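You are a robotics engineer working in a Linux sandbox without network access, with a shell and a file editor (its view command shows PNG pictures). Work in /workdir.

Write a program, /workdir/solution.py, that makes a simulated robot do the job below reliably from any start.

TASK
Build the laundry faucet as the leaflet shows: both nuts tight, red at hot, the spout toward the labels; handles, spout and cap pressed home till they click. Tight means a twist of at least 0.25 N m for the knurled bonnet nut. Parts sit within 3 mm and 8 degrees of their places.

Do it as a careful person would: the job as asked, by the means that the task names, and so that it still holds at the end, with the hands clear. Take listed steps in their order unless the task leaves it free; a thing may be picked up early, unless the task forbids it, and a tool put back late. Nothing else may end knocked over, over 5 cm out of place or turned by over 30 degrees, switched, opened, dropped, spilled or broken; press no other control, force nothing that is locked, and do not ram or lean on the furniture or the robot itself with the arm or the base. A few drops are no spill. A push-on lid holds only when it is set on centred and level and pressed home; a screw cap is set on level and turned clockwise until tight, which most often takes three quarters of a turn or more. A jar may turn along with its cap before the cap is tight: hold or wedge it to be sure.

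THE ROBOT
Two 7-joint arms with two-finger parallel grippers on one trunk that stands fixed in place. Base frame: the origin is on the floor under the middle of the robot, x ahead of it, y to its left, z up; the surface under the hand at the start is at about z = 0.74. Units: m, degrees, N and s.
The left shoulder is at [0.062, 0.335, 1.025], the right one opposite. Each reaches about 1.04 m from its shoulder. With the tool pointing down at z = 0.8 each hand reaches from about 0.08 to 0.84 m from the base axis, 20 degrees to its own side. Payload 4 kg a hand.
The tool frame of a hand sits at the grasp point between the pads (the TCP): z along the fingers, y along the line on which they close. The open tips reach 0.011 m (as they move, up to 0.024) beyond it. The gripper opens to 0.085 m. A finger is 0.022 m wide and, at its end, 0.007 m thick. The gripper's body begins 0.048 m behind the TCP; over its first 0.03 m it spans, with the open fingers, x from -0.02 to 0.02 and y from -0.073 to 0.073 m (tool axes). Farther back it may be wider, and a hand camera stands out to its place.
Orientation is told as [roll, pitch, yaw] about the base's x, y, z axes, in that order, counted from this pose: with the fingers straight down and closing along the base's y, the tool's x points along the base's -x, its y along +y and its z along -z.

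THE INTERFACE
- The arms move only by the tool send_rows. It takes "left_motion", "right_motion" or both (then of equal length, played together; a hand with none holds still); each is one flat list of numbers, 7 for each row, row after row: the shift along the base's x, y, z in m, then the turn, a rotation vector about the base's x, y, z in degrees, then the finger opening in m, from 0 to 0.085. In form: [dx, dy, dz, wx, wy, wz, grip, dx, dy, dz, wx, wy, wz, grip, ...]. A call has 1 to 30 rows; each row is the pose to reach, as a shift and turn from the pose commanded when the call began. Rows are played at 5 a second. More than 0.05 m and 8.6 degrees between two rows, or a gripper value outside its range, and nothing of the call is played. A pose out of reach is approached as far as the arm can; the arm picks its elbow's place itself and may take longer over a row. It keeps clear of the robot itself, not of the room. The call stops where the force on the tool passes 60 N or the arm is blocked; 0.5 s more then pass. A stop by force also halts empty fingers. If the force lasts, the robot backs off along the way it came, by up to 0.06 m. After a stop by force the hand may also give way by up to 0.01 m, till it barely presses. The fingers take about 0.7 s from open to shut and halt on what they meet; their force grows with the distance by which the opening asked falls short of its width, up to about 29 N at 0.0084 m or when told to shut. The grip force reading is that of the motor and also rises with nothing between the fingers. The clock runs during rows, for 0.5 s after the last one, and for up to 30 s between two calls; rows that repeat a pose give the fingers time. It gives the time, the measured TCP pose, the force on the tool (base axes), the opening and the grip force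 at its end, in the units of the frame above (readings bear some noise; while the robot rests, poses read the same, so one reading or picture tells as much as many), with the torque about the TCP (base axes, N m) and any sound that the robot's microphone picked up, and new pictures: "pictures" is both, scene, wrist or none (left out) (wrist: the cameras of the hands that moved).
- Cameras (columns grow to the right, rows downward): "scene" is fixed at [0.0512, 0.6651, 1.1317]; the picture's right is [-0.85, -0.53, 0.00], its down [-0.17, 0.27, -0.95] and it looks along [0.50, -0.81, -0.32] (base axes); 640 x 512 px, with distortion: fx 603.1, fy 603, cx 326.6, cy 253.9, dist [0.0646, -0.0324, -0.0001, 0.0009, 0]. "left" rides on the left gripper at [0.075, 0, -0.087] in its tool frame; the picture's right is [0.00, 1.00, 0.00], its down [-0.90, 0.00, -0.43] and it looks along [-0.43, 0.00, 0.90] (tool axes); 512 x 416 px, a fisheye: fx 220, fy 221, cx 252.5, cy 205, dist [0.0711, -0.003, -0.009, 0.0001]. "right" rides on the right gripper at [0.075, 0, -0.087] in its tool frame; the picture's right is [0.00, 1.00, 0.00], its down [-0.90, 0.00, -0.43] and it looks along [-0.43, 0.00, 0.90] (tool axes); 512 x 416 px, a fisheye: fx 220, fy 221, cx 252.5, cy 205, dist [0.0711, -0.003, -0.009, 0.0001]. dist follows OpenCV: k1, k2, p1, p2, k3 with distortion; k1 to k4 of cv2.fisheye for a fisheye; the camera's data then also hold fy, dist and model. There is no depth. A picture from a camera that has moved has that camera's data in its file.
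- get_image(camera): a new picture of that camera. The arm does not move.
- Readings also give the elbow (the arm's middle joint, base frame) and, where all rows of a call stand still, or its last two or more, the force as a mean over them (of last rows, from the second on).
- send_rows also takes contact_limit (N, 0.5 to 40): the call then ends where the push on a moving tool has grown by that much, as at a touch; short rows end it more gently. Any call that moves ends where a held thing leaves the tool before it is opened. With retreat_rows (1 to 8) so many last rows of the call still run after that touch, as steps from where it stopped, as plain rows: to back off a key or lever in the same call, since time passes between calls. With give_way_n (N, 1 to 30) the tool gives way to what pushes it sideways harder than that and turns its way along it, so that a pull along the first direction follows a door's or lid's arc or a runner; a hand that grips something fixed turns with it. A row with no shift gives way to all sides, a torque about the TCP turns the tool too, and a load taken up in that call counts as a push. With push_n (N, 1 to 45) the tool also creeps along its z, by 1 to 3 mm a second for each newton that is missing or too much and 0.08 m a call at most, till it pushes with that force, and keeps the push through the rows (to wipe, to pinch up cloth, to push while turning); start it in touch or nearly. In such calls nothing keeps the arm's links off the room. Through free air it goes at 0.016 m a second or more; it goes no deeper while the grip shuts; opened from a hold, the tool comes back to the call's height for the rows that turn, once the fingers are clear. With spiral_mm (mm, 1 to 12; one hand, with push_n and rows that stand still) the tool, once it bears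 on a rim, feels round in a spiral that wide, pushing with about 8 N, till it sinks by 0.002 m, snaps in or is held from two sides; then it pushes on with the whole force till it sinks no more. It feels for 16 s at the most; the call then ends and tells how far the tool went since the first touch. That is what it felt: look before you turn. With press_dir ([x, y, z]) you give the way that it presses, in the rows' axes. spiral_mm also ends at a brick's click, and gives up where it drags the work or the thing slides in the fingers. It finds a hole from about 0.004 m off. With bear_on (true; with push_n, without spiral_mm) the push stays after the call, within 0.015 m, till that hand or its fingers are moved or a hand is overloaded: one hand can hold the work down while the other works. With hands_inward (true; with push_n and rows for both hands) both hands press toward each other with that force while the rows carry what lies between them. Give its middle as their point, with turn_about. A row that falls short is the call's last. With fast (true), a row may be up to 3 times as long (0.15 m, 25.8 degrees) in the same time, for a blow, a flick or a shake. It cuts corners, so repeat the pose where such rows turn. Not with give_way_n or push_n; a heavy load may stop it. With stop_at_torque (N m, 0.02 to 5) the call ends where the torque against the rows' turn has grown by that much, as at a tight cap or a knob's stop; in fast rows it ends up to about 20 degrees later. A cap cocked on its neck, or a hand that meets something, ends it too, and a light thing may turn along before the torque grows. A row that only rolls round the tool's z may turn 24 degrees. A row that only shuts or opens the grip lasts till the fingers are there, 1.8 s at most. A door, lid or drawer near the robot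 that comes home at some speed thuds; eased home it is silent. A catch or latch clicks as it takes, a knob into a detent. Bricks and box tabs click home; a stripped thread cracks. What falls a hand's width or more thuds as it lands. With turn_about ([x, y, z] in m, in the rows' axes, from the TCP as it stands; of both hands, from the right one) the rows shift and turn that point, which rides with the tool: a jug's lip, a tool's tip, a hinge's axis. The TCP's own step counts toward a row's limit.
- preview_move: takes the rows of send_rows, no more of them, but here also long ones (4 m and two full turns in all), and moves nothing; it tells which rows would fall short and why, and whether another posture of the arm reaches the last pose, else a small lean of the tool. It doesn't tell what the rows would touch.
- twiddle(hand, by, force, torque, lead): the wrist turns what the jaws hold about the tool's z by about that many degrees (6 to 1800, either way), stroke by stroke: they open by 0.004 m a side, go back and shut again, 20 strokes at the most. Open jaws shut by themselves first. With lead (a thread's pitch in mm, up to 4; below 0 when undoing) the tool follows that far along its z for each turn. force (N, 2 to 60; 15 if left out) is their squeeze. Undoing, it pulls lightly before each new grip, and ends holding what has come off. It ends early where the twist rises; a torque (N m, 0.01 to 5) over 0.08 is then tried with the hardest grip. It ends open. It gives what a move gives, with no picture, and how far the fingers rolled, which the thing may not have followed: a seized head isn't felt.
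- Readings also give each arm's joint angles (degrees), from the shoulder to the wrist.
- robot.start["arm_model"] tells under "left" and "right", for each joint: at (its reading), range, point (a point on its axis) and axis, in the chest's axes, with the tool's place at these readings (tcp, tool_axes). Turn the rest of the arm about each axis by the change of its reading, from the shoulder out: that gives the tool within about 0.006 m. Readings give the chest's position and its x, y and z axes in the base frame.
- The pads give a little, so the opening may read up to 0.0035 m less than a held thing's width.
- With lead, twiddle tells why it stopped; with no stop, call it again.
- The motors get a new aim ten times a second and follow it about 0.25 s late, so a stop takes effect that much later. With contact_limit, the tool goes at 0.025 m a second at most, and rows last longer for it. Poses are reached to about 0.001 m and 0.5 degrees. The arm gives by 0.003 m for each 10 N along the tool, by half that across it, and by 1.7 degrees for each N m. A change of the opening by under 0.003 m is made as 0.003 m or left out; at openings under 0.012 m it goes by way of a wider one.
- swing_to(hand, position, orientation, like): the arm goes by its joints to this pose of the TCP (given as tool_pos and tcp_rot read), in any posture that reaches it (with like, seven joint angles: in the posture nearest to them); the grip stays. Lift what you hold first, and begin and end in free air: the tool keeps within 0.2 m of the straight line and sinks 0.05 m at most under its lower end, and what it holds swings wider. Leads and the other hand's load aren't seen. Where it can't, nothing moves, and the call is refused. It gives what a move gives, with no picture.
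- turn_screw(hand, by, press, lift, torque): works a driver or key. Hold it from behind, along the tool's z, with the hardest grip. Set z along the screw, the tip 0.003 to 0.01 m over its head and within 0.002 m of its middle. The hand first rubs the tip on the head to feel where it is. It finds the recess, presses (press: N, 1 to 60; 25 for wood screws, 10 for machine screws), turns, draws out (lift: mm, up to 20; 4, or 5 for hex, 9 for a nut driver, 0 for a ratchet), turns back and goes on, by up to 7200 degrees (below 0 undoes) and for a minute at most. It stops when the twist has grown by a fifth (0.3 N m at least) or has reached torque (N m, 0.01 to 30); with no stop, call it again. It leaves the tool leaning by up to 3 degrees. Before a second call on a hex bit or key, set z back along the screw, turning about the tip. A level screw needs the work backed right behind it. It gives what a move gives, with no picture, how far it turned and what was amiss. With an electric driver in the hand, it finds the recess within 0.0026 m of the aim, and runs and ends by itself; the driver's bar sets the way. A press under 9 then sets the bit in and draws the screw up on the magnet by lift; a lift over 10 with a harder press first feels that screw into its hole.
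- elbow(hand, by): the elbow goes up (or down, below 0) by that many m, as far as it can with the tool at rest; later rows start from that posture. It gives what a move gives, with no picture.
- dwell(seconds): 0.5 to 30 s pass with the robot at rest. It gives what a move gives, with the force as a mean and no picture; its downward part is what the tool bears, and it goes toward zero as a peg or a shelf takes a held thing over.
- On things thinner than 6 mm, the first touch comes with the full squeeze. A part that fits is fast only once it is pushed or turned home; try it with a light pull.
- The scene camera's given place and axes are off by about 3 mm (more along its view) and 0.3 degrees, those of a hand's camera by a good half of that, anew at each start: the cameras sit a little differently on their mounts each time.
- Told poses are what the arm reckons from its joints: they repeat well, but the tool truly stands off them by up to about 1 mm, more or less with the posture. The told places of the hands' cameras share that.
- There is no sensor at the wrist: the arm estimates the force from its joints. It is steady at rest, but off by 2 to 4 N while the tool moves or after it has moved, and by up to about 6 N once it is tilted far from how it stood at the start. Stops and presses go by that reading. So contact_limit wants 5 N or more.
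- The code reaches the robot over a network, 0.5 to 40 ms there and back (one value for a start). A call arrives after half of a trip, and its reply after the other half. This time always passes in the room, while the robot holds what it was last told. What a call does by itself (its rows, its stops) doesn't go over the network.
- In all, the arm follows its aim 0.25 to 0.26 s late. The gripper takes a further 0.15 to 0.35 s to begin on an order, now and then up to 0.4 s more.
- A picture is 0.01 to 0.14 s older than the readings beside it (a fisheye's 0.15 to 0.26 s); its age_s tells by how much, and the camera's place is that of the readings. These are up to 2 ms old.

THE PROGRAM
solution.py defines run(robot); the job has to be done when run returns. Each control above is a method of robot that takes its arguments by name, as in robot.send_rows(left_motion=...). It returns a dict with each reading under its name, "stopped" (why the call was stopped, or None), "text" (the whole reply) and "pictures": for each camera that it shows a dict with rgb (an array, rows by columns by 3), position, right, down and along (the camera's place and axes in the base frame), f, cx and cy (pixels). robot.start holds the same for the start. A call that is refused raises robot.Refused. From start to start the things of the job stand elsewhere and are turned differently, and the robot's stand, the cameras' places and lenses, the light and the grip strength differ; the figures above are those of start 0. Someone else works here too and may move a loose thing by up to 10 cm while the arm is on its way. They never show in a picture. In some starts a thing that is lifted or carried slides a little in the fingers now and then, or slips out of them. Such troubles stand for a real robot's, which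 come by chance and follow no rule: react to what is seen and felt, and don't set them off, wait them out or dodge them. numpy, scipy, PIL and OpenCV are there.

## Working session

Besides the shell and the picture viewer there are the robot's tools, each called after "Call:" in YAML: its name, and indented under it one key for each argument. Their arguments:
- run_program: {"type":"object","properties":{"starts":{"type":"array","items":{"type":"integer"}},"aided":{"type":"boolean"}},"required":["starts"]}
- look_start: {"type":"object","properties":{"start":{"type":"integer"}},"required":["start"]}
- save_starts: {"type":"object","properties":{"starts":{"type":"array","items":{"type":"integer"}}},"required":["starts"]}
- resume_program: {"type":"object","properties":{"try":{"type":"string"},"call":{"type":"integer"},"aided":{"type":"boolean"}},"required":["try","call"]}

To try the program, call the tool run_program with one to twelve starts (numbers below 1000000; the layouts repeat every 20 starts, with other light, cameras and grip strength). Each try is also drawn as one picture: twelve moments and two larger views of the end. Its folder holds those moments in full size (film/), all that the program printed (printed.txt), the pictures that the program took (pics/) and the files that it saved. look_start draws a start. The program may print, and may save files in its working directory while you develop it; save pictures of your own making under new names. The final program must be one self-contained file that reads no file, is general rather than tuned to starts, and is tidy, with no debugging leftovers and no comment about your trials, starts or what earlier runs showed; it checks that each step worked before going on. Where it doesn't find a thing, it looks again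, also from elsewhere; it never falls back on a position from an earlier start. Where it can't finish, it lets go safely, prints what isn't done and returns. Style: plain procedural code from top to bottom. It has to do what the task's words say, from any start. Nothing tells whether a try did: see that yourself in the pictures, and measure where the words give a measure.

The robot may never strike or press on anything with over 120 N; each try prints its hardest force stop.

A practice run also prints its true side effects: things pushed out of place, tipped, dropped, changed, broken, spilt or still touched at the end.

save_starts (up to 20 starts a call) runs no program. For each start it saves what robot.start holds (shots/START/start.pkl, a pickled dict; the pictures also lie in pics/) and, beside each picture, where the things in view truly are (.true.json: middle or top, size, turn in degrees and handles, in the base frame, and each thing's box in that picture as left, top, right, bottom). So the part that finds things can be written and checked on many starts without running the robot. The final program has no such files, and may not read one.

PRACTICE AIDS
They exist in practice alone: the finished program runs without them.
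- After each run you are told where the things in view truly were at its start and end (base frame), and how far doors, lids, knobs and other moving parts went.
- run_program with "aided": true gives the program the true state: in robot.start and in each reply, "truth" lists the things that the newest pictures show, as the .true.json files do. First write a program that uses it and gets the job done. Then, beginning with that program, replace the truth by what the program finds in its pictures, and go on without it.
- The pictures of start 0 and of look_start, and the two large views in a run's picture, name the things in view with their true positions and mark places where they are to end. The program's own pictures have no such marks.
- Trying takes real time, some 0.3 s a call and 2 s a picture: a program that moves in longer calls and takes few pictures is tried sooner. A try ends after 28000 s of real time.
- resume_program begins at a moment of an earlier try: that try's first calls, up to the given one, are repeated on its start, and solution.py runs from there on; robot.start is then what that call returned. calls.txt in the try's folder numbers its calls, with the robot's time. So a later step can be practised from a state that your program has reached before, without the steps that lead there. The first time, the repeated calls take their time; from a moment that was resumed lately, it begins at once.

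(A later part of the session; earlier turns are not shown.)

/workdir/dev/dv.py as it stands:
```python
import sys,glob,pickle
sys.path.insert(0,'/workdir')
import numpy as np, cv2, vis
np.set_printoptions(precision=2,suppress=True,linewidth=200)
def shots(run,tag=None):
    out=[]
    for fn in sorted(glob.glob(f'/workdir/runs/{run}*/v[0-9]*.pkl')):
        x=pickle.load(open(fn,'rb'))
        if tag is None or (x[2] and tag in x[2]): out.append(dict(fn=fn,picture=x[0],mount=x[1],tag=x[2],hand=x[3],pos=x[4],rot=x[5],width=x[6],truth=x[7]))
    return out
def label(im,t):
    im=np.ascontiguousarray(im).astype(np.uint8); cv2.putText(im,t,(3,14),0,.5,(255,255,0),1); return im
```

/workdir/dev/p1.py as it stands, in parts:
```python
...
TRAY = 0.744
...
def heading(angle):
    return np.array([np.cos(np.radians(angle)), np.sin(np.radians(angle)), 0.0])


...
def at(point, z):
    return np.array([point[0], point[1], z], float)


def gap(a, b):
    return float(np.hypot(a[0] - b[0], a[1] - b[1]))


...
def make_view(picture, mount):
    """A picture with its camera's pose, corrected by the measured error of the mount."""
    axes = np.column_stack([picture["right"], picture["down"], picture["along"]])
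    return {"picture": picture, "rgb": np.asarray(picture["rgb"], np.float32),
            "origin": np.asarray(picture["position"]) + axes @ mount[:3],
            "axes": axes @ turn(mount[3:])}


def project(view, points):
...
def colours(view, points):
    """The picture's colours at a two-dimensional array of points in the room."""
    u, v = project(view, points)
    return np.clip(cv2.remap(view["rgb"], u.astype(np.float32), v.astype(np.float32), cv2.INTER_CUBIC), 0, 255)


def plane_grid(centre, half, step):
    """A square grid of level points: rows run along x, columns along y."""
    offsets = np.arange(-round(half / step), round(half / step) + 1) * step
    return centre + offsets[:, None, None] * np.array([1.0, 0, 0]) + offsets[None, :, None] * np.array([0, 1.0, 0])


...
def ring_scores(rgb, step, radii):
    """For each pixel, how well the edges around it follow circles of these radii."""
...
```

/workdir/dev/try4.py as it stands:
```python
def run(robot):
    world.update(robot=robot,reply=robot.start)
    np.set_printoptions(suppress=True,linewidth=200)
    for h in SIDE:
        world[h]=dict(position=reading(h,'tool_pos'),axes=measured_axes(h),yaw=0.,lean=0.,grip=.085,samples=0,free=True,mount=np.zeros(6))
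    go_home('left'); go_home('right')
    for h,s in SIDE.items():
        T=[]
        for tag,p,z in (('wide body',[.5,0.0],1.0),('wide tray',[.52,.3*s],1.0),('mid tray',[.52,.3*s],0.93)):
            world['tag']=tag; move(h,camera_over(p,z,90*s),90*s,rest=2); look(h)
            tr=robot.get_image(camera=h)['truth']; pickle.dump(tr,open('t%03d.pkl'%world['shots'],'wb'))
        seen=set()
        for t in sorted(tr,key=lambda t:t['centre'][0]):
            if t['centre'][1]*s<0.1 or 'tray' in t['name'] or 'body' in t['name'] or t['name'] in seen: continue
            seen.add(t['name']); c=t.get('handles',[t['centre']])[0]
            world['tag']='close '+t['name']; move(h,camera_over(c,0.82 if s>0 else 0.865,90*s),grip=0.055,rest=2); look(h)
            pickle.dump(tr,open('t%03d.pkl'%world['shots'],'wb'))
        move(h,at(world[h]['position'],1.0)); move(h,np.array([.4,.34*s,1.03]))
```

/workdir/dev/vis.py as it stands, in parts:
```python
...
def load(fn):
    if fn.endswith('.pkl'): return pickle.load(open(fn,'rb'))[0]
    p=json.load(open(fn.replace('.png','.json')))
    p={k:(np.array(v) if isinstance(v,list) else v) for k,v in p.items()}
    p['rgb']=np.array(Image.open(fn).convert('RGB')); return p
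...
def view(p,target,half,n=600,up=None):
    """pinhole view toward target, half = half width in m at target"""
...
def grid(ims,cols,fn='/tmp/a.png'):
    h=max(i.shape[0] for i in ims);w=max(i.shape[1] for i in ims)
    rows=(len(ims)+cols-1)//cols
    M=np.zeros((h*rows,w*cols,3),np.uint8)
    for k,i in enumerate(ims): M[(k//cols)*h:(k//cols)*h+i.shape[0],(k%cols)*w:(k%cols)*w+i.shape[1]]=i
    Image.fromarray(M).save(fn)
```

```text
   t24.6 r [500.6 -74.7 999.5] e [ 0.6  0.3 -0.5] [0.1, -0.1, -90.0] F [-0.5, -0.7, 1.2] w 0.0852  
   t26.9 r [ 520.3 -375.7  999.9] e [ 0.3 -0.7 -0.1] [-0.3, 0.3, -89.9] F [-0.8, -0.7, -0.3] w 0.0852  
   t28.3 r [ 520.2 -375.   929.8] e [ 0.2  0.  -0.2] [-0.1, 0.0, -89.9] F [-0.1, -1.2, 1.4] w 0.0852  
   t29.8 r [ 437.8 -368.3  865.8] e [-0.2 -0.3  0.8] [-0.1, 0.0, -89.9] F [2.2, -1.4, -0.5] w 0.0552  
   t31.2 r [ 441.1 -428.   865. ] e [0.1 0.  0. ] [-0.1, 0.0, -89.9] F [0.8, 0.6, 0.4] w 0.0552  
   t32.5 r [ 503.7 -389.5  865. ] e [-0.3  0.5  0. ] [-0.1, 0.0, -89.9] F [-1.0, -2.0, -1.1] w 0.0552  
   t33.9 r [ 572.8 -370.3  864.5] e [-0.2  0.7 -0.5] [-0.2, 0.0, -89.9] F [0.1, -1.4, -0.9] w 0.0552  
   t35.6 r [ 639.6 -498.2  864.7] e [-0.4 -0.2 -0.3] [-0.1, 0.0, -89.9] F [0.5, -0.7, 0.1] w 0.0552  
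   t37.1 r [ 643.  -368.2  865.1] e [ 0.  -0.2  0.1] [-0.1, 0.0, -89.9] F [-0.2, -1.6, 0.1] w 0.0552  
   t39.0 r [ 642.8 -368.1  998.9] e [-0.2 -0.1 -1.1] [-0.1, 0.0, -89.9] F [-0.3, -1.6, 0.3] w 0.0552  
   t40.9 r [ 399.8 -340.3 1029.7] e [-0.2 -0.3 -0.3] [0.0, 0.0, -89.9] F [0.0, -1.9, -0.2] w 0.0552

start 39: the program ran to its end; ended at 42 s after 44 calls; force stops 0; side effects: none; picture: runs/008_start39/film.png
truly, at the start (base frame, m): faucet body middle [0.482, -0.049, 0.776], turned -108.0 degrees; rubber valve seat middle [0.383, 0.242, 0.748], turned -88.0 degrees; valve cartridge middle [0.448, 0.244, 0.764], turned -88.0 degrees; red index plug middle [0.38, -0.247, 0.752], turned -94.0 degrees; rubber valve seat middle [0.385, 0.157, 0.748], turned -88.0 degrees; valve cartridge middle [0.45, 0.159, 0.764], turned -88.0 degrees; blue index plug middle [0.376, -0.307, 0.752], turned -94.0 degrees; spout collar middle [0.584, -0.273, 0.753], turned -94.0 degrees; breaker float middle [0.514, -0.268, 0.755], turned -94.0 degrees; knurled bonnet nut middle [0.516, 0.246, 0.752], turned -88.0 degrees; faucet handle middle [0.591, 0.248, 0.758], turned -88.0 degrees; knurled bonnet nut middle [0.518, 0.161, 0.752], turned -88.0 degrees; faucet handle middle [0.593, 0.163, 0.758], turned -88.0 degrees; swing spout middle [0.502, -0.397, 0.786], turned -94.0 degrees; breaker cap middle [0.443, -0.277, 0.76], turned -94.0 degrees; teal spout tray middle [0.48, -0.325, 0.757], turned -94.0 degrees
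truly, at the end (base frame, m): faucet body middle [0.482, -0.049, 0.776], turned -108.0 degrees; rubber valve seat middle [0.383, 0.242, 0.748], turned -88.0 degrees; valve cartridge middle [0.448, 0.244, 0.764], turned -88.0 degrees; red index plug middle [0.38, -0.247, 0.752], turned -94.0 degrees; rubber valve seat middle [0.385, 0.157, 0.748], turned -88.0 degrees; valve cartridge middle [0.45, 0.159, 0.764], turned -88.0 degrees; blue index plug middle [0.376, -0.307, 0.752], turned -94.0 degrees; spout collar middle [0.584, -0.273, 0.753], turned -94.0 degrees; breaker float middle [0.514, -0.268, 0.755], turned -94.0 degrees; knurled bonnet nut middle [0.516, 0.246, 0.752], turned -88.0 degrees; faucet handle middle [0.591, 0.248, 0.758], turned -88.0 degrees; knurled bonnet nut middle [0.518, 0.161, 0.752], turned -88.0 degrees; faucet handle middle [0.593, 0.163, 0.758], turned -88.0 degrees; swing spout middle [0.502, -0.397, 0.786], turned -94.0 degrees; breaker cap middle [0.443, -0.277, 0.76], turned -94.0 degrees; teal spout tray middle [0.48, -0.325, 0.757], turned -94.0 degrees
   t9.9 l [500.3  73.8 999.9] e [ 0.3 -1.2 -0.1] [-0.1, -0.2, 90.3] F [0.6, -0.2, -0.3] w 0.0851  
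   t12.3 l [519.8 375.4 999.6] e [-0.2  0.4 -0.4] [0.3, -0.1, 89.9] F [1.2, 0.9, 0.9] w 0.0851  
   t13.6 l [520.2 375.4 930. ] e [0.2 0.4 0. ] [0.0, 0.3, 89.8] F [0.1, -1.0, 1.7] w 0.0851  
   t15.6 l [382.9 317.1 820.6] e [-0.1  0.1  0.6] [-0.1, 0.3, 89.8] F [0.2, 0.5, 0.3] w 0.0552  
   t16.9 l [448.3 319.4 819.8] e [ 0.3  0.4 -0.2] [0.1, -0.2, 89.8] F [1.1, -0.8, -0.1] w 0.0552  
   t18.2 l [516.4 321.2 819.7] e [ 0.4  0.2 -0.3] [0.1, -0.2, 89.8] F [0.2, -1.5, -0.2] w 0.0552  
   t19.5 l [590.7 323.5 819.5] e [-0.3  0.5 -0.5] [0.1, -0.2, 89.8] F [0.6, -0.3, 1.6] w 0.0552  
   t21.1 l [ 590.8  323.1 1000. ] e [-0.2  0.   0. ] [-0.2, -0.1, 90.3] F [-1.1, -0.2, -1.1] w 0.0552  
   t22.6 l [ 399.8  340.  1030. ] e [-0.2  0.   0. ] [-0.3, -0.1, 90.2] F [1.6, -0.5, 0.9] w 0.0552  
   t24.9 r [499.2 -74.7 999. ] e [-0.8  0.3 -1. ] [0.0, -0.3, -90.0] F [0.2, 0.4, 0.0] w 0.0851  
   t27.2 r [ 520.5 -375.1 1000.1] e [ 0.5 -0.1  0.1] [-0.2, 0.1, -89.9] F [-0.3, 1.1, 0.7] w 0.0851  
   t28.6 r [ 520.1 -375.3  930.2] e [ 0.1 -0.3  0.2] [0.0, 0.1, -89.9] F [-0.6, 1.1, -0.9] w 0.0851  
   t30.3 r [ 376.3 -382.3  865. ] e [ 0.3 -0.3  0. ] [0.0, 0.1, -89.9] F [-0.5, 0.0, 0.2] w 0.0552  
   t31.6 r [ 380.3 -321.7  864.8] e [ 0.3  0.3 -0.2] [0.0, 0.1, -89.8] F [0.4, -0.4, -1.3] w 0.0552  
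   t33.0 r [ 443.1 -351.8  864.9] e [ 0.1  0.2 -0.1] [0.0, 0.1, -89.8] F [-0.3, -0.2, 0.2] w 0.0552  
   t34.7 r [ 564.  -477.   864.9] e [ 0.   0.  -0.1] [0.3, 0.0, -89.9] F [-0.4, -0.7, -0.4] w 0.0552  
   t36.4 r [ 514.1 -343.3  865.3] e [ 0.1 -0.3  0.3] [0.2, 0.0, -90.1] F [-0.7, 0.2, 0.4] w 0.0552  
   t37.7 r [ 584.  -348.3  865. ] e [ 0.  -0.3  0. ] [0.2, 0.0, -90.0] F [-0.7, -0.9, -0.9] w 0.0552  
   t39.8 r [ 584.4 -347.9  999.2] e [ 0.4  0.1 -0.8] [0.2, 0.0, -90.0] F [-0.2, 0.2, -0.2] w 0.0552  
   t42.0 r [ 400.4 -340.  1030.1] e [0.4 0.  0.1] [0.2, 0.0, -90.0] F [-1.1, -0.5, -1.0] w 0.0552
```

```bash
cd /workdir/dev; cat > /tmp/v.py <<'E'
import sys; sys.path.insert(0,'/workdir/dev')
from dv import *
ims=[]
for st in (21,24,28):
    S=shots(f'008_start{st}')
    for s in S:
        if s['tag'] in('wide tray',):
            p=s['picture']; ims.append(label(vis.top(p,[p['position'][0],p['position'][1],.755],0.3,500),f"{st} {s['tag']}"))
    s=S[0];p=s['picture']; ims.append(label(vis.top(p,[p['position'][0],p['position'][1],.755],0.45,500),f"{st} {s['tag']}"))
vis.grid(ims,3)
E
python3 /tmp/v.py
```

```text
(no output)
```

View /tmp/a.png

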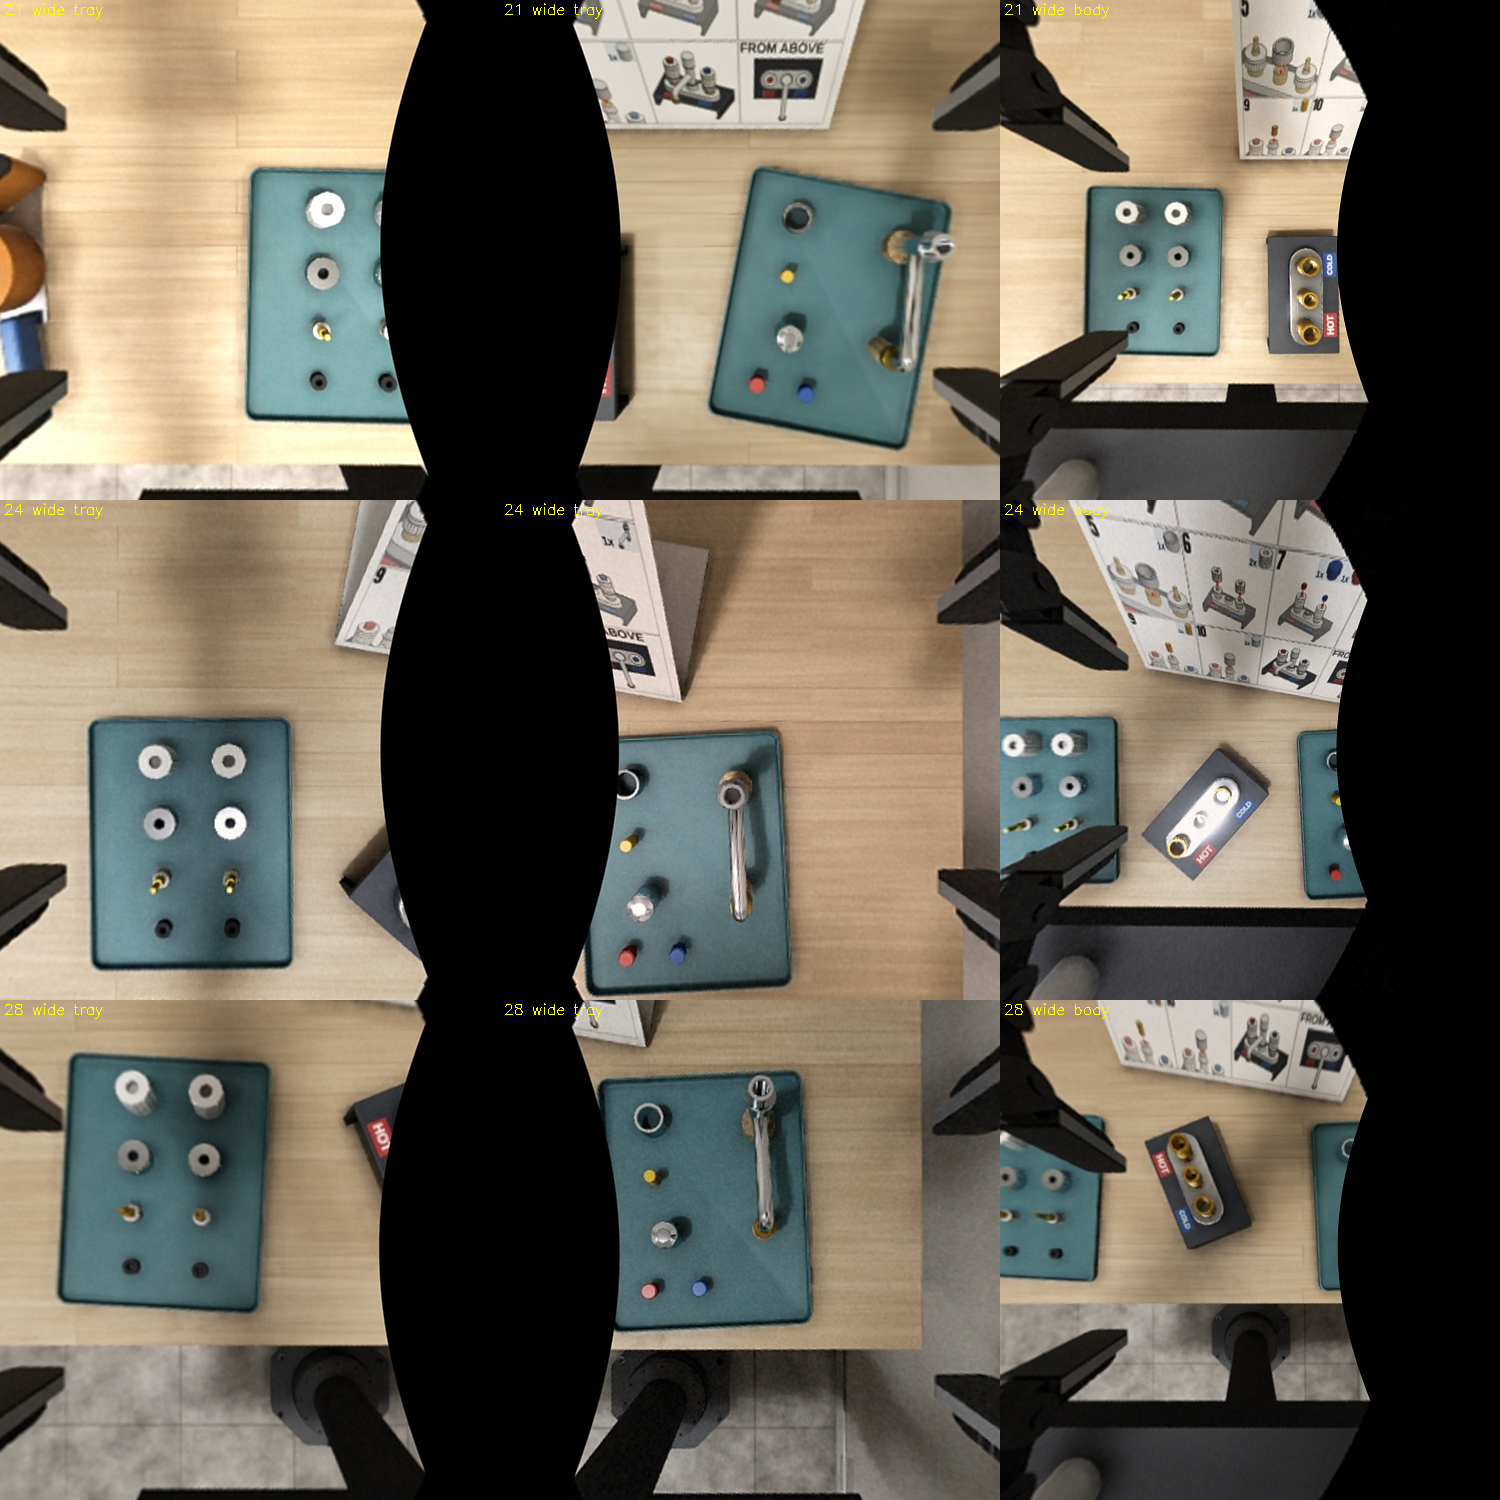

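```bash
cd /workdir/dev; cat > /tmp/v.py <<'E'
import sys; sys.path.insert(0,'/workdir/dev')
from dv import *
ims=[]
names={'rubber valve seat':.0085,'valve cartridge':.015,'knurled bonnet nut':.016,'faucet handle':.029,'red index plug':.015,'blue index plug':.015,'breaker float':.022,'breaker cap':.026,'spout collar':.017,'swing spout':.084}
D={st:shots(f'008_start{st}') for st in (21,23,24,25,26,28,29,30,31,33,36,39)}
for n,h in names.items():
  for st in D:
    s=[s for s in D[st] if s['tag']=='close '+n][0]
    p=s['picture']; ims.append(vis.top(p,[p['position'][0],p['position'][1],.744+h],0.028,130))
vis.grid(ims,12)
E
python3 /tmp/v.py
```

```text
(no output)
```

View /tmp/a.png

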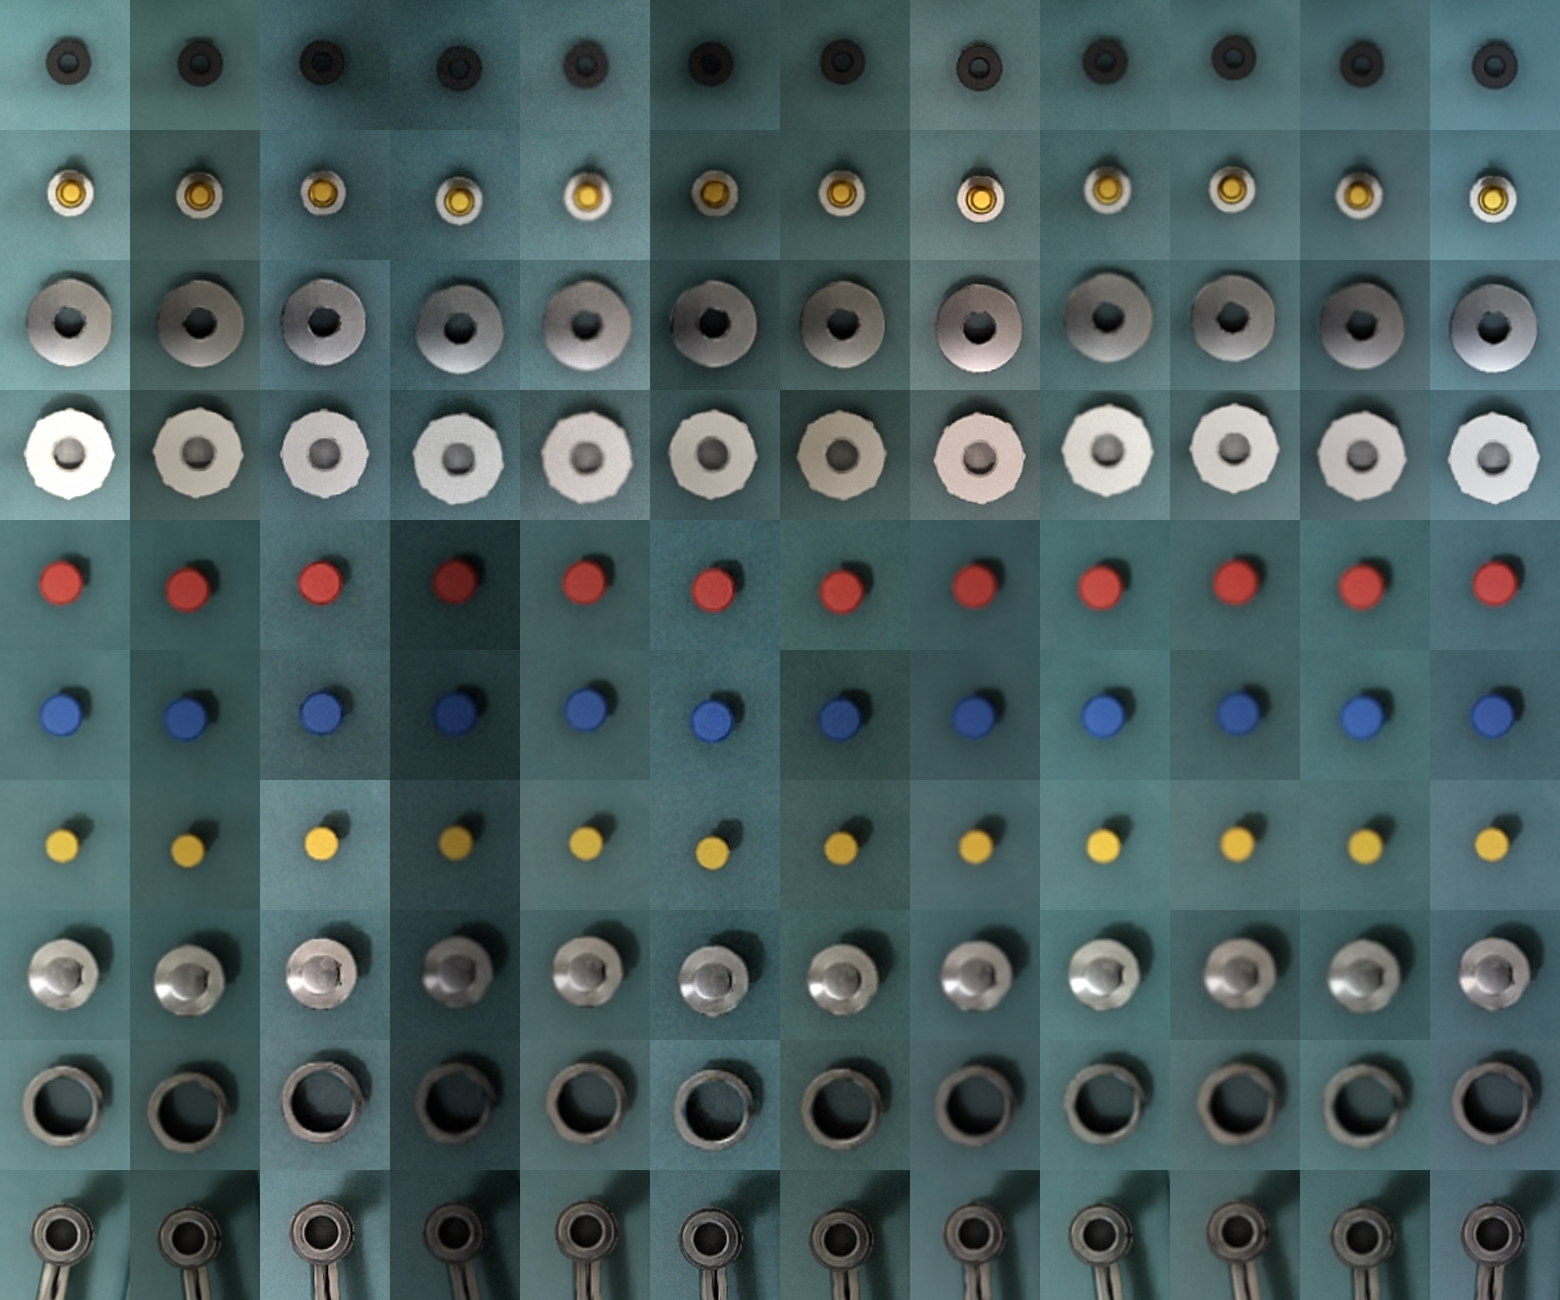

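```bash
cd /workdir/runs; for d in 007_* 008_*; do echo $d $(stat -c %y $d/v001.pkl | cut -c12-19) $(stat -c %y $d/v010.pkl | cut -c12-19) $(stat -c %y $d/printed.txt | cut -c12-19) $(stat -c %y $d/film.png | cut -c12-19); done; grep -c get_image 007_start0/calls.txt 008_start21/calls.txt; grep -B1 -A3 -i "twiddle\|rolled" 005_start0/printed.txt | cut -c1-400 | grep -v "^left\|^right\|^chest" | head -40
```

```text
007_start0 10:52:18 10:53:55 10:58:06 00:00:00
007_start12 10:52:19 10:53:57 10:57:40 00:00:00
007_start2 10:52:23 10:54:07 10:58:08 00:00:00
007_start7 10:52:24 10:53:58 10:58:06 00:00:00
008_start21 11:03:28 11:04:56 11:05:35 00:00:00
008_start23 11:04:28 11:05:39 11:06:11 00:00:00
008_start24 11:02:08 11:03:33 11:04:26 00:00:00
008_start25 11:01:48 11:03:09 11:04:01 00:00:00
008_start26 11:01:48 11:03:09 11:04:03 00:00:00
008_start28 11:04:28 11:05:37 11:06:11 00:00:00
008_start29 11:04:24 11:05:34 11:06:06 00:00:00
008_start30 11:04:39 11:05:45 11:06:17 00:00:00
008_start31 11:01:49 11:03:08 11:04:03 00:00:00
008_start33 11:03:15 11:04:39 11:05:20 00:00:00
008_start36 11:03:01 11:04:27 11:05:07 00:00:00
008_start39 11:03:04 11:04:27 11:05:10 00:00:00
007_start0/calls.txt:33
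008_start21/calls.txt:22
TRUTH knurled bonnet nut [0.479, 0.147, 0.752] 0 -93.0 [0.744, 0.761]
   t216.8 l [416.1 -87.5 835. ] e [-0.5  0.8 23. ] [0.0, -0.5, -59.8] F [1.3, 1.8, 0.5] w 0.0571  fingers rolled: 870.0 strokes: 6
ot: [0.0, -0.2, -90.1]
--
fingers rolled: 870.0
strokes: 6
TRUTH knurled bonnet nut [0.417, -0.088, 0.815] 0 117.0 [0.806, 0.823]
TRUTH knurled bonnet nut [0.479, 0.147, 0.752] 0 -93.0 [0.744, 0.761]
TRUTH faucet body [0.464, -0.07, 0.776] 0 20.0 [0.74, 0.812]
   t286.8 l [415.5 -88.1 834.7] e [-1.1  0.2 22.7] [-0.8, 0.0, 43.9] F [2.1, 1.2, 1.0] w 0.0576  fingers rolled: 660.0 strokes: 6
 [0.0, -0.2, -90.1]
--
fingers rolled: 660.0
strokes: 6
TRUTH knurled bonnet nut [0.417, -0.088, 0.812] 0 -123.0 [0.804, 0.821]
TRUTH knurled bonnet nut [0.479, 0.147, 0.752] 0 -93.0 [0.744, 0.761]
TRUTH faucet body [0.464, -0.07, 0.776] 0 20.0 [0.74, 0.812]
   t299.4 l [415.6 -88.5 835. ] e [-1.  -0.2 23. ] [-0.5, 0.0, 39.3] F [0.6, 1.2, -0.4] w 0.0556  fingers rolled: 1.0 strokes: 2 stopped: the twist at the wrist rose to the torque asked for
_mean force: [-0.08, 0.1, 2.29]
--
fingers rolled: 1.0
strokes: 2
stopped: the twist at the wrist rose to the torque asked for
TRUTH knurled bonnet nut [0.417, -0.088, 0.812] 0 -123.0 [0.804, 0.821]
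--
TRUTH knurled bonnet nut [0.512, -0.052, 0.818] 0 -94.0 [0.81, 0.827]
   t388.4 l [512.  -53.1 834.2] e [ 0.2  0.  22.2] [0.2, -0.5, -50.1] F [0.4, 3.4, 0.0] w 0.0571  fingers rolled: 860.0 strokes: 6
rot: [0.0, -0.2, -90.1]
--
fingers rolled: 860.0
strokes: 6
TRUTH knurled bonnet nut [0.417, -0.088, 0.812] 0 -123.0 [0.804, 0.821]
TRUTH knurled bonnet nut [0.512, -0.052, 0.815] 0 126.0 [0.806, 0.823]
TRUTH faucet body [0.464, -0.07, 0.776] 0 20.0 [0.74, 0.812]
   t456.4 l [511.6 -53.3 833.8] e [-0.2 -0.2 21.8] [-0.8, -0.1, 101.6] F [0.9, 1.6, 1.1] w 0.0571  fingers rolled: 611.0 strokes: 6 stopped: the twist at the wrist rose to the torque asked for
t_mean force: [0.27, -0.6, 2.22]
--
fingers rolled: 611.0
strokes: 6
stopped: the twist at the wrist rose to the torque asked for
```

```bash
cd /workdir/dev; cat > /tmp/v.py <<'E'
import sys; sys.path.insert(0,'/workdir/dev')
from dv import *
S=shots('005_start0')+shots('006_start0')+shots('007_start2')
print([s['tag'] for s in S])
def inhand(s):
    p=s['picture']; return label(vis.view(p,s['pos']-[0,0,0.02],0.035,250),s['tag'])
ims=[]
done=set()
for i,s in enumerate(S):
    if s['tag'] and 'grasped' in s['tag'] and (s['tag'] not in done or 'spout' in s['tag']):
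        done.add(s['tag']); n=[t for t in S[i:] if 'aim' in t['tag']][0]
        ims+= [inhand(s),inhand(n)]
vis.grid(ims,6)
E
python3 /tmp/v.py
```

```text
['calibrate', 'calibrate', 'calibrate', 'calibrate', 'survey', 'calibrate', 'calibrate', 'calibrate', 'calibrate', 'survey', 'seat over', 'seat grasped', 'seat aim', 'seat over', 'seat grasped', 'seat aim', 'cartridge over', 'cartridge grasped', 'cartridge aim', 'cartridge over', 'cartridge grasped', 'cartridge aim', 'nut over', 'nut grasped', 'nut aim', 'nut over', 'nut grasped', 'nut aim', 'collar over', 'collar grasped', 'collar aim', 'handle over', 'handle grasped', 'handle aim', 'handle over', 'handle grasped', 'handle aim', 'plug over', 'plug grasped', 'plug aim', 'plug over', 'plug grasped', 'plug aim', 'spout over', 'spout pre', 'spout grasped', 'spout lifted', 'spout aim', 'spout top', 'float over', 'float grasped', 'float aim', 'cap over', 'cap grasped', 'cap aim', 'end', None, None, None, None, 'collar over', 'collar grasped', 'collar aim', 'spout over', 'spout pre', 'spout grasped', 'spout lifted', 'spout aim', 'spout top', 'float over', 'float grasped', 'float aim', 'cap over', 'cap grasped', 'cap aim', 'end']Traceback (most recent call last):
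  File "/tmp/v.py", line 11, in <module>
    done.add(s['tag']); n=[t for t in S[i:] if 'aim' in t['tag']][0]
                                               ^^^^^^^^^^^^^^^^^
TypeError: argument of type 'NoneType' is not iterable
```

View /tmp/a.png

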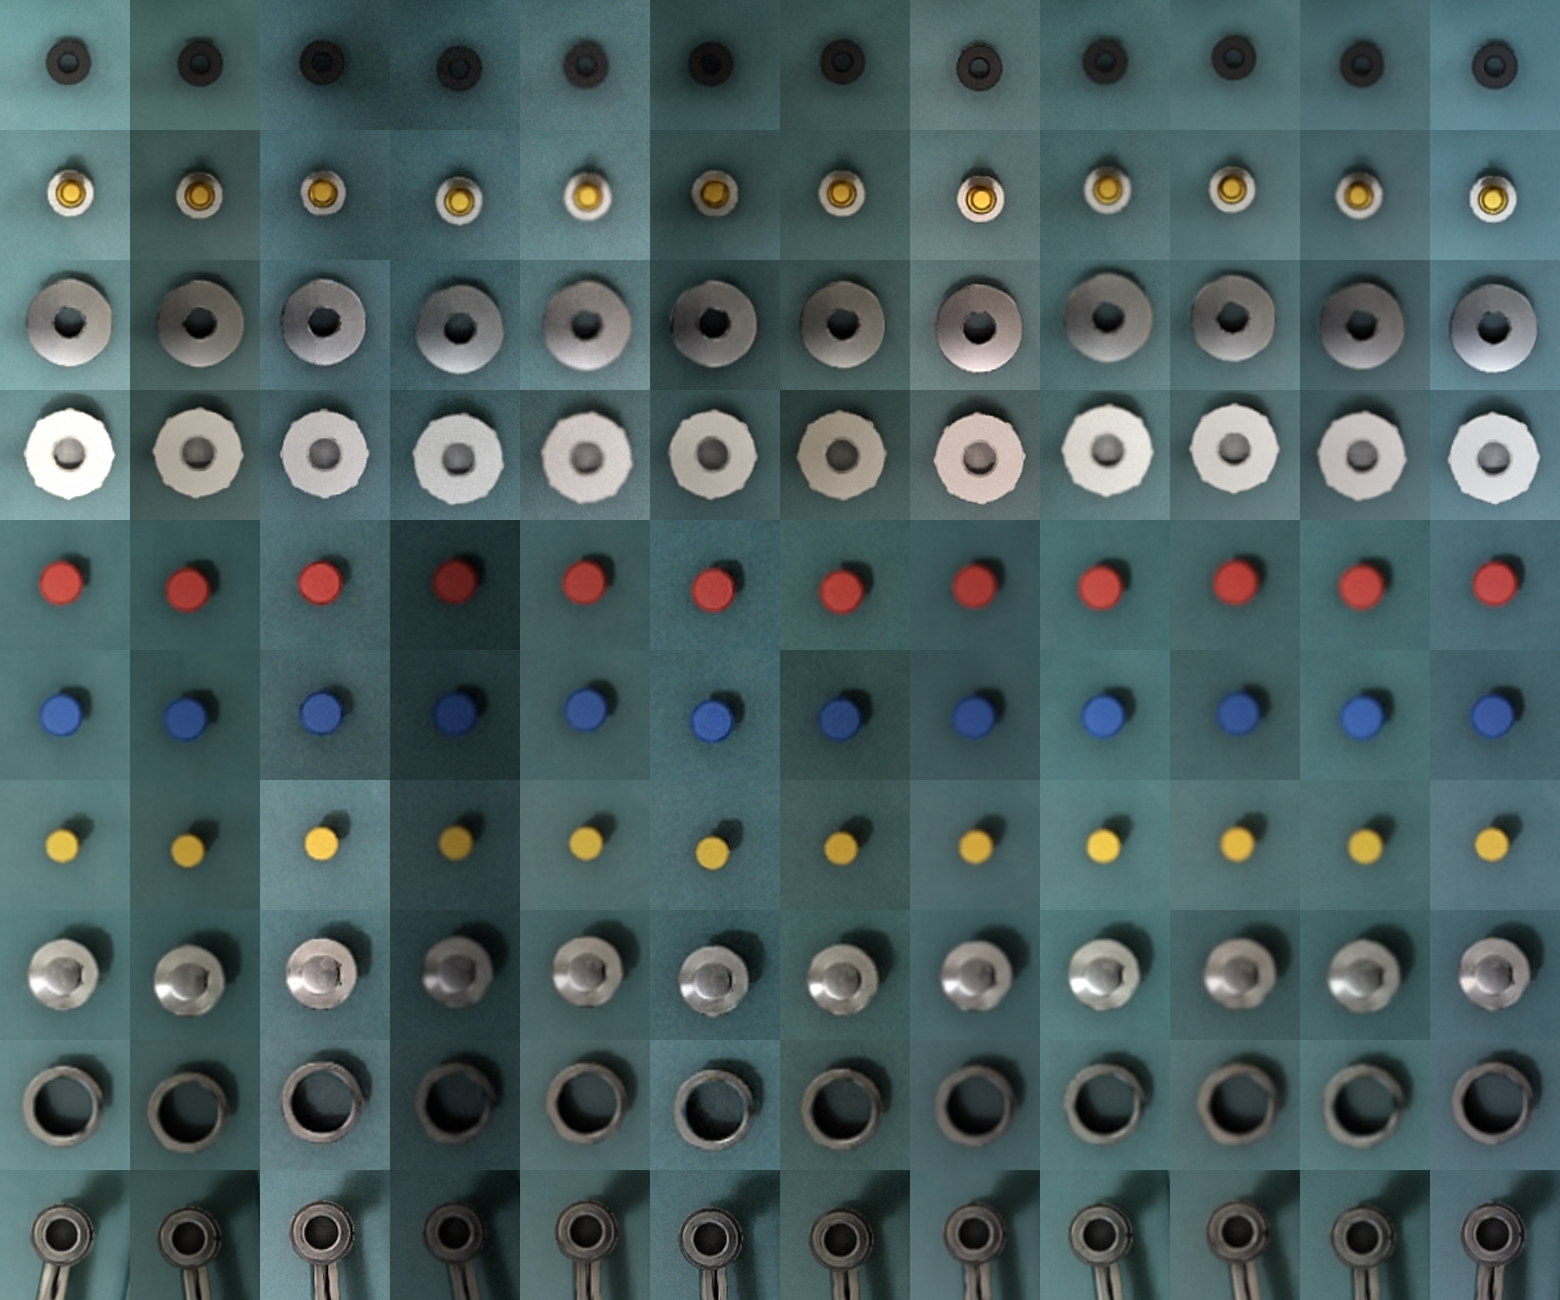

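```bash
cd /workdir/dev; sed -i "s/if 'aim' in t\['tag'\]/if t['tag'] and 'aim' in t['tag']/; s/^print.*//" /tmp/v.py; python3 /tmp/v.py && echo ok
```

```text
ok
```

View /tmp/a.png

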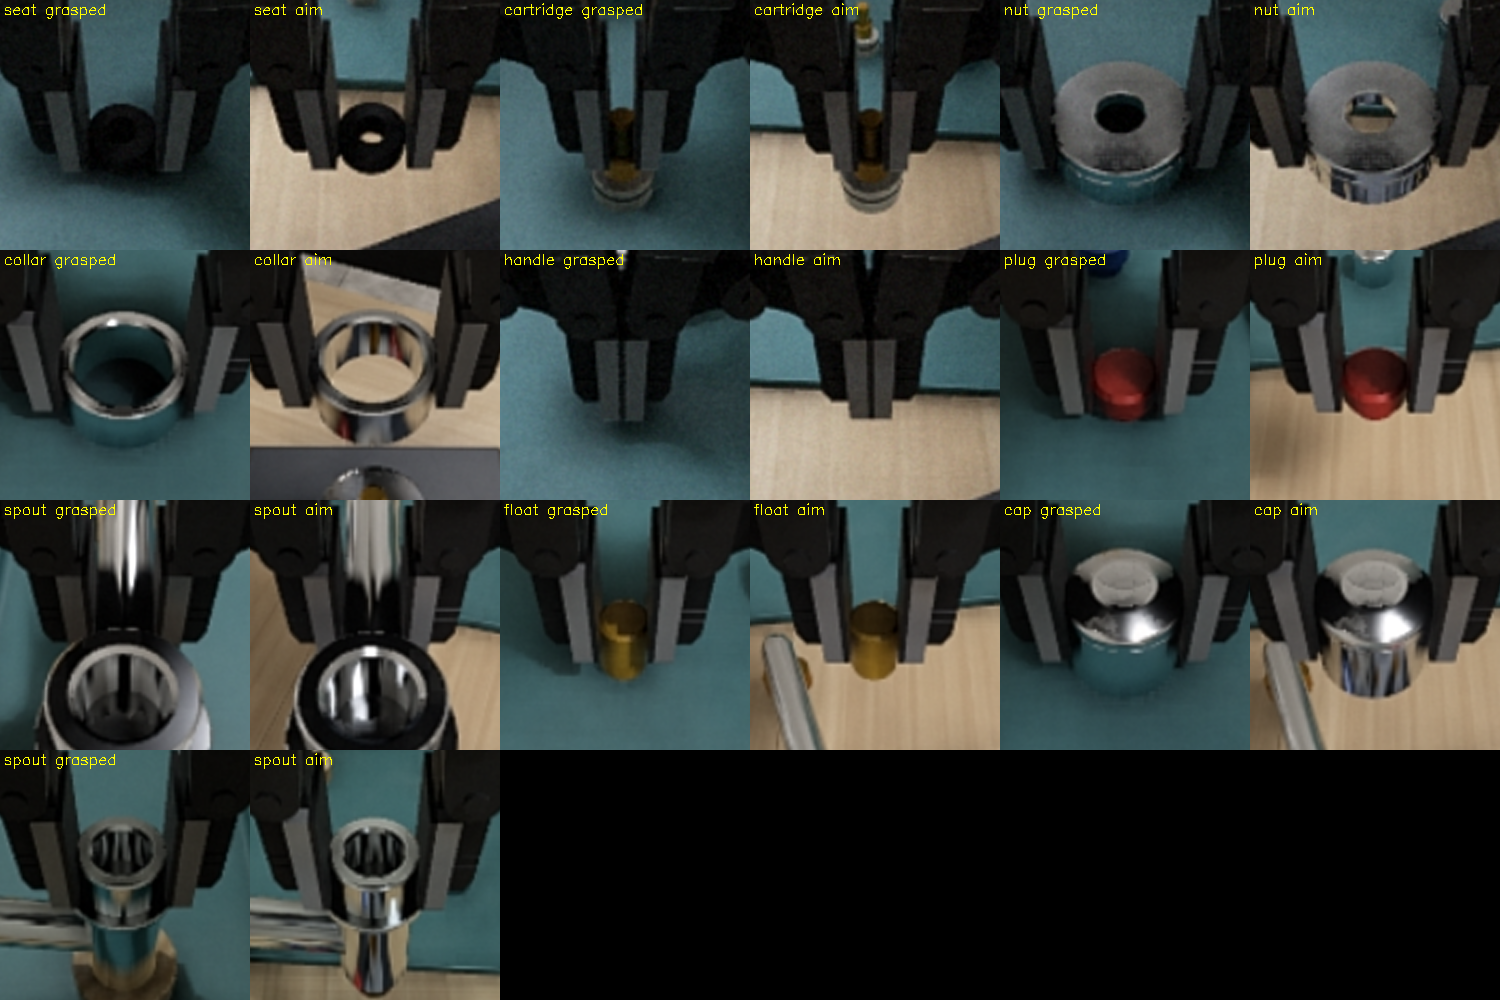

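```bash
cd /workdir/dev; cat > /tmp/z.py <<'E'
import sys; sys.path.insert(0,'/workdir/dev')
from dv import *
from p1 import *
names={'rubber valve seat':(.0085,(.00985,),.0025,(.0055,.0085)),'valve cartridge':(.015,(.00987,),.0035,(.0075,.009)),'knurled bonnet nut':(.016,(.01855,.007),.0045,(.009,.016)),'faucet handle':(.029,(.0187,.0072),.0045,(.009,.016)),'red index plug':(.015,(.0093,),.003,(.004,.0075)),'blue index plug':(.015,(.0093,),.003,(.004,.0075)),'breaker float':(.022,(.0069,),.002,(.003,.0055)),'breaker cap':(.026,(.015,),.0045,(.008,.013)),'spout collar':(.017,(.01735,.0137),.008,(.0145,.0165)),'swing spout':(.084,(.012,.00715),.0045,(.008,.011))}
def zone(v,c,a,b):
    r=np.linspace(a,b,4); pts=c+r[:,None,None]*np.array([heading(x) for x in range(0,360,10)])[None]
    return np.median(colours(v,pts).reshape(-1,3),axis=0)
R={}
for st in (21,23,24,25,26,28,29,30,31,33,36,39):
  for s in shots(f'008_start{st}'):
    if s['tag']=='wide body': continue
    tr=pickle.load(open(s['fn'].replace('/v0','/t0'),'rb')); v=make_view(s['picture'],np.zeros(6))
    for t in tr:
        n=t['name']
        if n not in names: continue
        h,radii,core,rim=names[n]; c=at(t.get('handles',[t['centre']])[0],TRAY+h)
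        u=project(v,c); off=gap(c,v['origin'])/(v['origin'][2]-c[2])
        if u[1]<25 or off>0.6 or u[1]>250: continue
        if 'close' in s['tag'] and off>.1: continue
        g=plane_grid(c,.04,.001); sc=ring_scores(colours(v,g),.001,radii); sc[np.linalg.norm(g-c,axis=2)>.008]=-1
        c=g.reshape(-1,3)[sc.argmax()]
        a,b,o=zone(v,c,0.0005,core),zone(v,c,*rim),zone(v,c,radii[0]+.004,radii[0]+.012)
        R.setdefault((n,s['tag'][:4]),[]).append([sc.max(),a.mean()/b.mean(),b.mean()/o.mean(),a[0]/a[1],a[2]/a[1],b[0]/b[1],b[2]/b[1],o[0]/o[1],o[2]/o[1]])
print('score core/rim rim/out core r/g b/g rim r/g b/g out r/g b/g')
for k in sorted(R):
    x=np.array(R[k]); print(k[0][-9:].ljust(9),k[1],str(len(x)).rjust(2),' '.join('%.2f-%.2f'%(a,b) for a,b in zip(x.min(0),x.max(0))))
E
python3 /tmp/z.py
```

```text
score core/rim rim/out core r/g b/g rim r/g b/g out r/g b/g
ndex plug clos 12 0.91-0.92 1.00-1.02 1.14-1.20 0.60-0.69 1.64-1.83 0.59-0.68 1.64-1.84 0.65-0.74 0.99-1.09
ndex plug mid   8 0.82-0.88 0.99-1.01 1.10-1.67 0.58-0.86 1.31-1.78 0.58-0.87 1.31-1.77 0.64-0.74 0.99-1.09
ndex plug wide 10 0.69-0.85 0.99-1.02 1.10-1.49 0.58-0.82 1.41-1.77 0.59-0.81 1.40-1.74 0.65-0.73 1.00-1.08
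eaker cap clos 12 0.76-0.85 0.70-0.82 1.56-1.69 0.98-1.06 0.93-1.02 0.99-1.06 0.93-0.99 0.67-0.75 1.00-1.08
eaker cap mid   9 0.68-0.83 0.56-1.77 1.54-1.84 0.99-1.06 0.92-1.00 0.99-1.06 0.91-1.01 0.65-0.77 0.99-1.08
eaker cap wide 11 0.52-0.77 0.64-1.65 1.57-1.85 0.99-1.06 0.92-1.01 0.99-1.05 0.91-1.00 0.66-0.77 1.00-1.08
ker float clos 12 0.97-0.97 0.99-1.00 1.49-1.74 1.16-1.25 0.35-0.43 1.16-1.26 0.36-0.42 0.70-0.78 0.98-1.07
ker float mid   9 0.91-0.96 0.98-1.00 1.52-1.84 1.16-1.25 0.31-0.47 1.15-1.25 0.34-0.48 0.67-0.78 0.99-1.08
ker float wide 11 0.89-0.94 0.94-1.01 1.55-1.84 1.17-1.26 0.31-0.55 1.16-1.24 0.37-0.57 0.70-0.78 0.98-1.07
et handle clos 12 0.78-0.86 0.42-0.67 1.91-2.35 0.98-1.11 0.91-1.04 0.99-1.09 0.90-1.01 0.73-0.83 0.96-1.09
et handle mid  11 0.64-0.83 0.18-0.64 2.06-3.74 0.98-1.11 0.94-1.04 0.99-1.09 0.92-1.00 0.67-0.83 0.95-1.09
et handle wide 17 0.56-0.83 0.29-0.68 1.91-3.37 0.98-1.11 0.91-1.04 0.99-1.09 0.91-1.01 0.68-0.83 0.95-1.09
onnet nut clos 12 0.74-0.80 0.11-0.38 1.04-1.53 0.75-0.99 0.96-1.15 0.98-1.10 0.91-1.04 0.70-0.83 0.97-1.09
onnet nut mid  20 0.60-0.89 0.00-0.56 1.15-3.51 0.65-3.79 0.95-2.61 0.98-1.07 0.88-1.02 0.64-0.85 0.97-1.10
onnet nut wide 21 0.55-0.87 0.02-0.41 1.10-3.06 0.64-1.04 0.77-1.42 0.98-1.06 0.88-1.02 0.67-0.85 0.97-1.09
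ndex plug clos 12 0.97-0.98 0.99-1.01 1.16-1.25 2.50-3.05 0.87-0.97 2.50-3.05 0.87-0.96 0.63-0.73 0.99-1.08
ndex plug mid   7 0.93-0.97 1.00-1.02 1.22-1.71 1.51-2.71 0.86-1.03 1.51-2.70 0.88-1.03 0.66-0.76 0.99-1.08
ndex plug wide  9 0.91-0.96 0.99-1.03 1.14-1.91 1.43-2.97 0.87-1.04 1.43-2.77 0.89-1.04 0.68-0.76 0.99-1.08
alve seat clos 12 0.84-0.88 0.47-1.18 0.31-0.44 0.64-0.86 0.98-1.13 0.97-1.11 0.92-1.09 0.66-0.78 0.97-1.09
alve seat mid  15 0.71-0.84 0.15-1.11 0.36-0.45 0.75-1.03 0.96-1.14 0.94-1.03 0.93-1.08 0.70-0.81 0.97-1.09
alve seat wide 17 0.69-0.83 0.42-1.13 0.27-0.44 0.79-1.04 0.91-1.12 0.90-0.99 0.93-1.08 0.70-0.80 0.96-1.09
ut collar clos 12 0.68-0.78 0.48-0.62 1.05-1.23 0.74-0.86 1.01-1.11 0.98-1.07 0.91-0.98 0.71-0.79 0.99-1.08
ut collar mid   7 0.74-0.87 0.26-0.53 1.04-1.90 0.67-0.80 1.01-1.12 0.97-1.04 0.92-0.99 0.66-0.74 0.99-1.08
ut collar wide  9 0.62-0.84 0.28-0.51 1.04-1.85 0.66-0.78 0.98-1.10 0.96-1.03 0.93-0.99 0.66-0.76 0.98-1.09
ing spout clos 12 0.62-0.76 0.20-0.37 0.90-1.06 0.97-1.09 0.89-1.03 0.99-1.07 0.91-1.00 0.72-0.79 0.98-1.06
ing spout mid   4 0.51-0.72 0.25-0.90 1.10-2.12 1.00-1.10 0.90-1.04 1.03-1.05 0.91-0.99 0.69-0.92 0.90-0.99
ing spout wide  6 0.56-0.72 0.17-0.39 1.10-2.16 0.93-1.08 0.86-1.04 0.99-1.06 0.89-0.99 0.73-0.88 0.94-1.04
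cartridge clos 12 0.79-0.89 0.77-0.95 1.46-2.02 1.14-1.36 0.31-0.44 0.99-1.10 0.90-0.99 0.70-0.81 0.97-1.09
cartridge mid  19 0.54-0.86 0.32-0.79 1.24-1.95 1.23-1.62 0.26-0.46 1.01-1.21 0.65-0.96 0.68-0.82 0.96-1.09
cartridge wide 21 0.48-0.83 0.40-1.01 1.14-2.00 1.06-1.42 0.29-0.60 0.98-1.15 0.65-0.96 0.69-0.84 0.96-1.08
```

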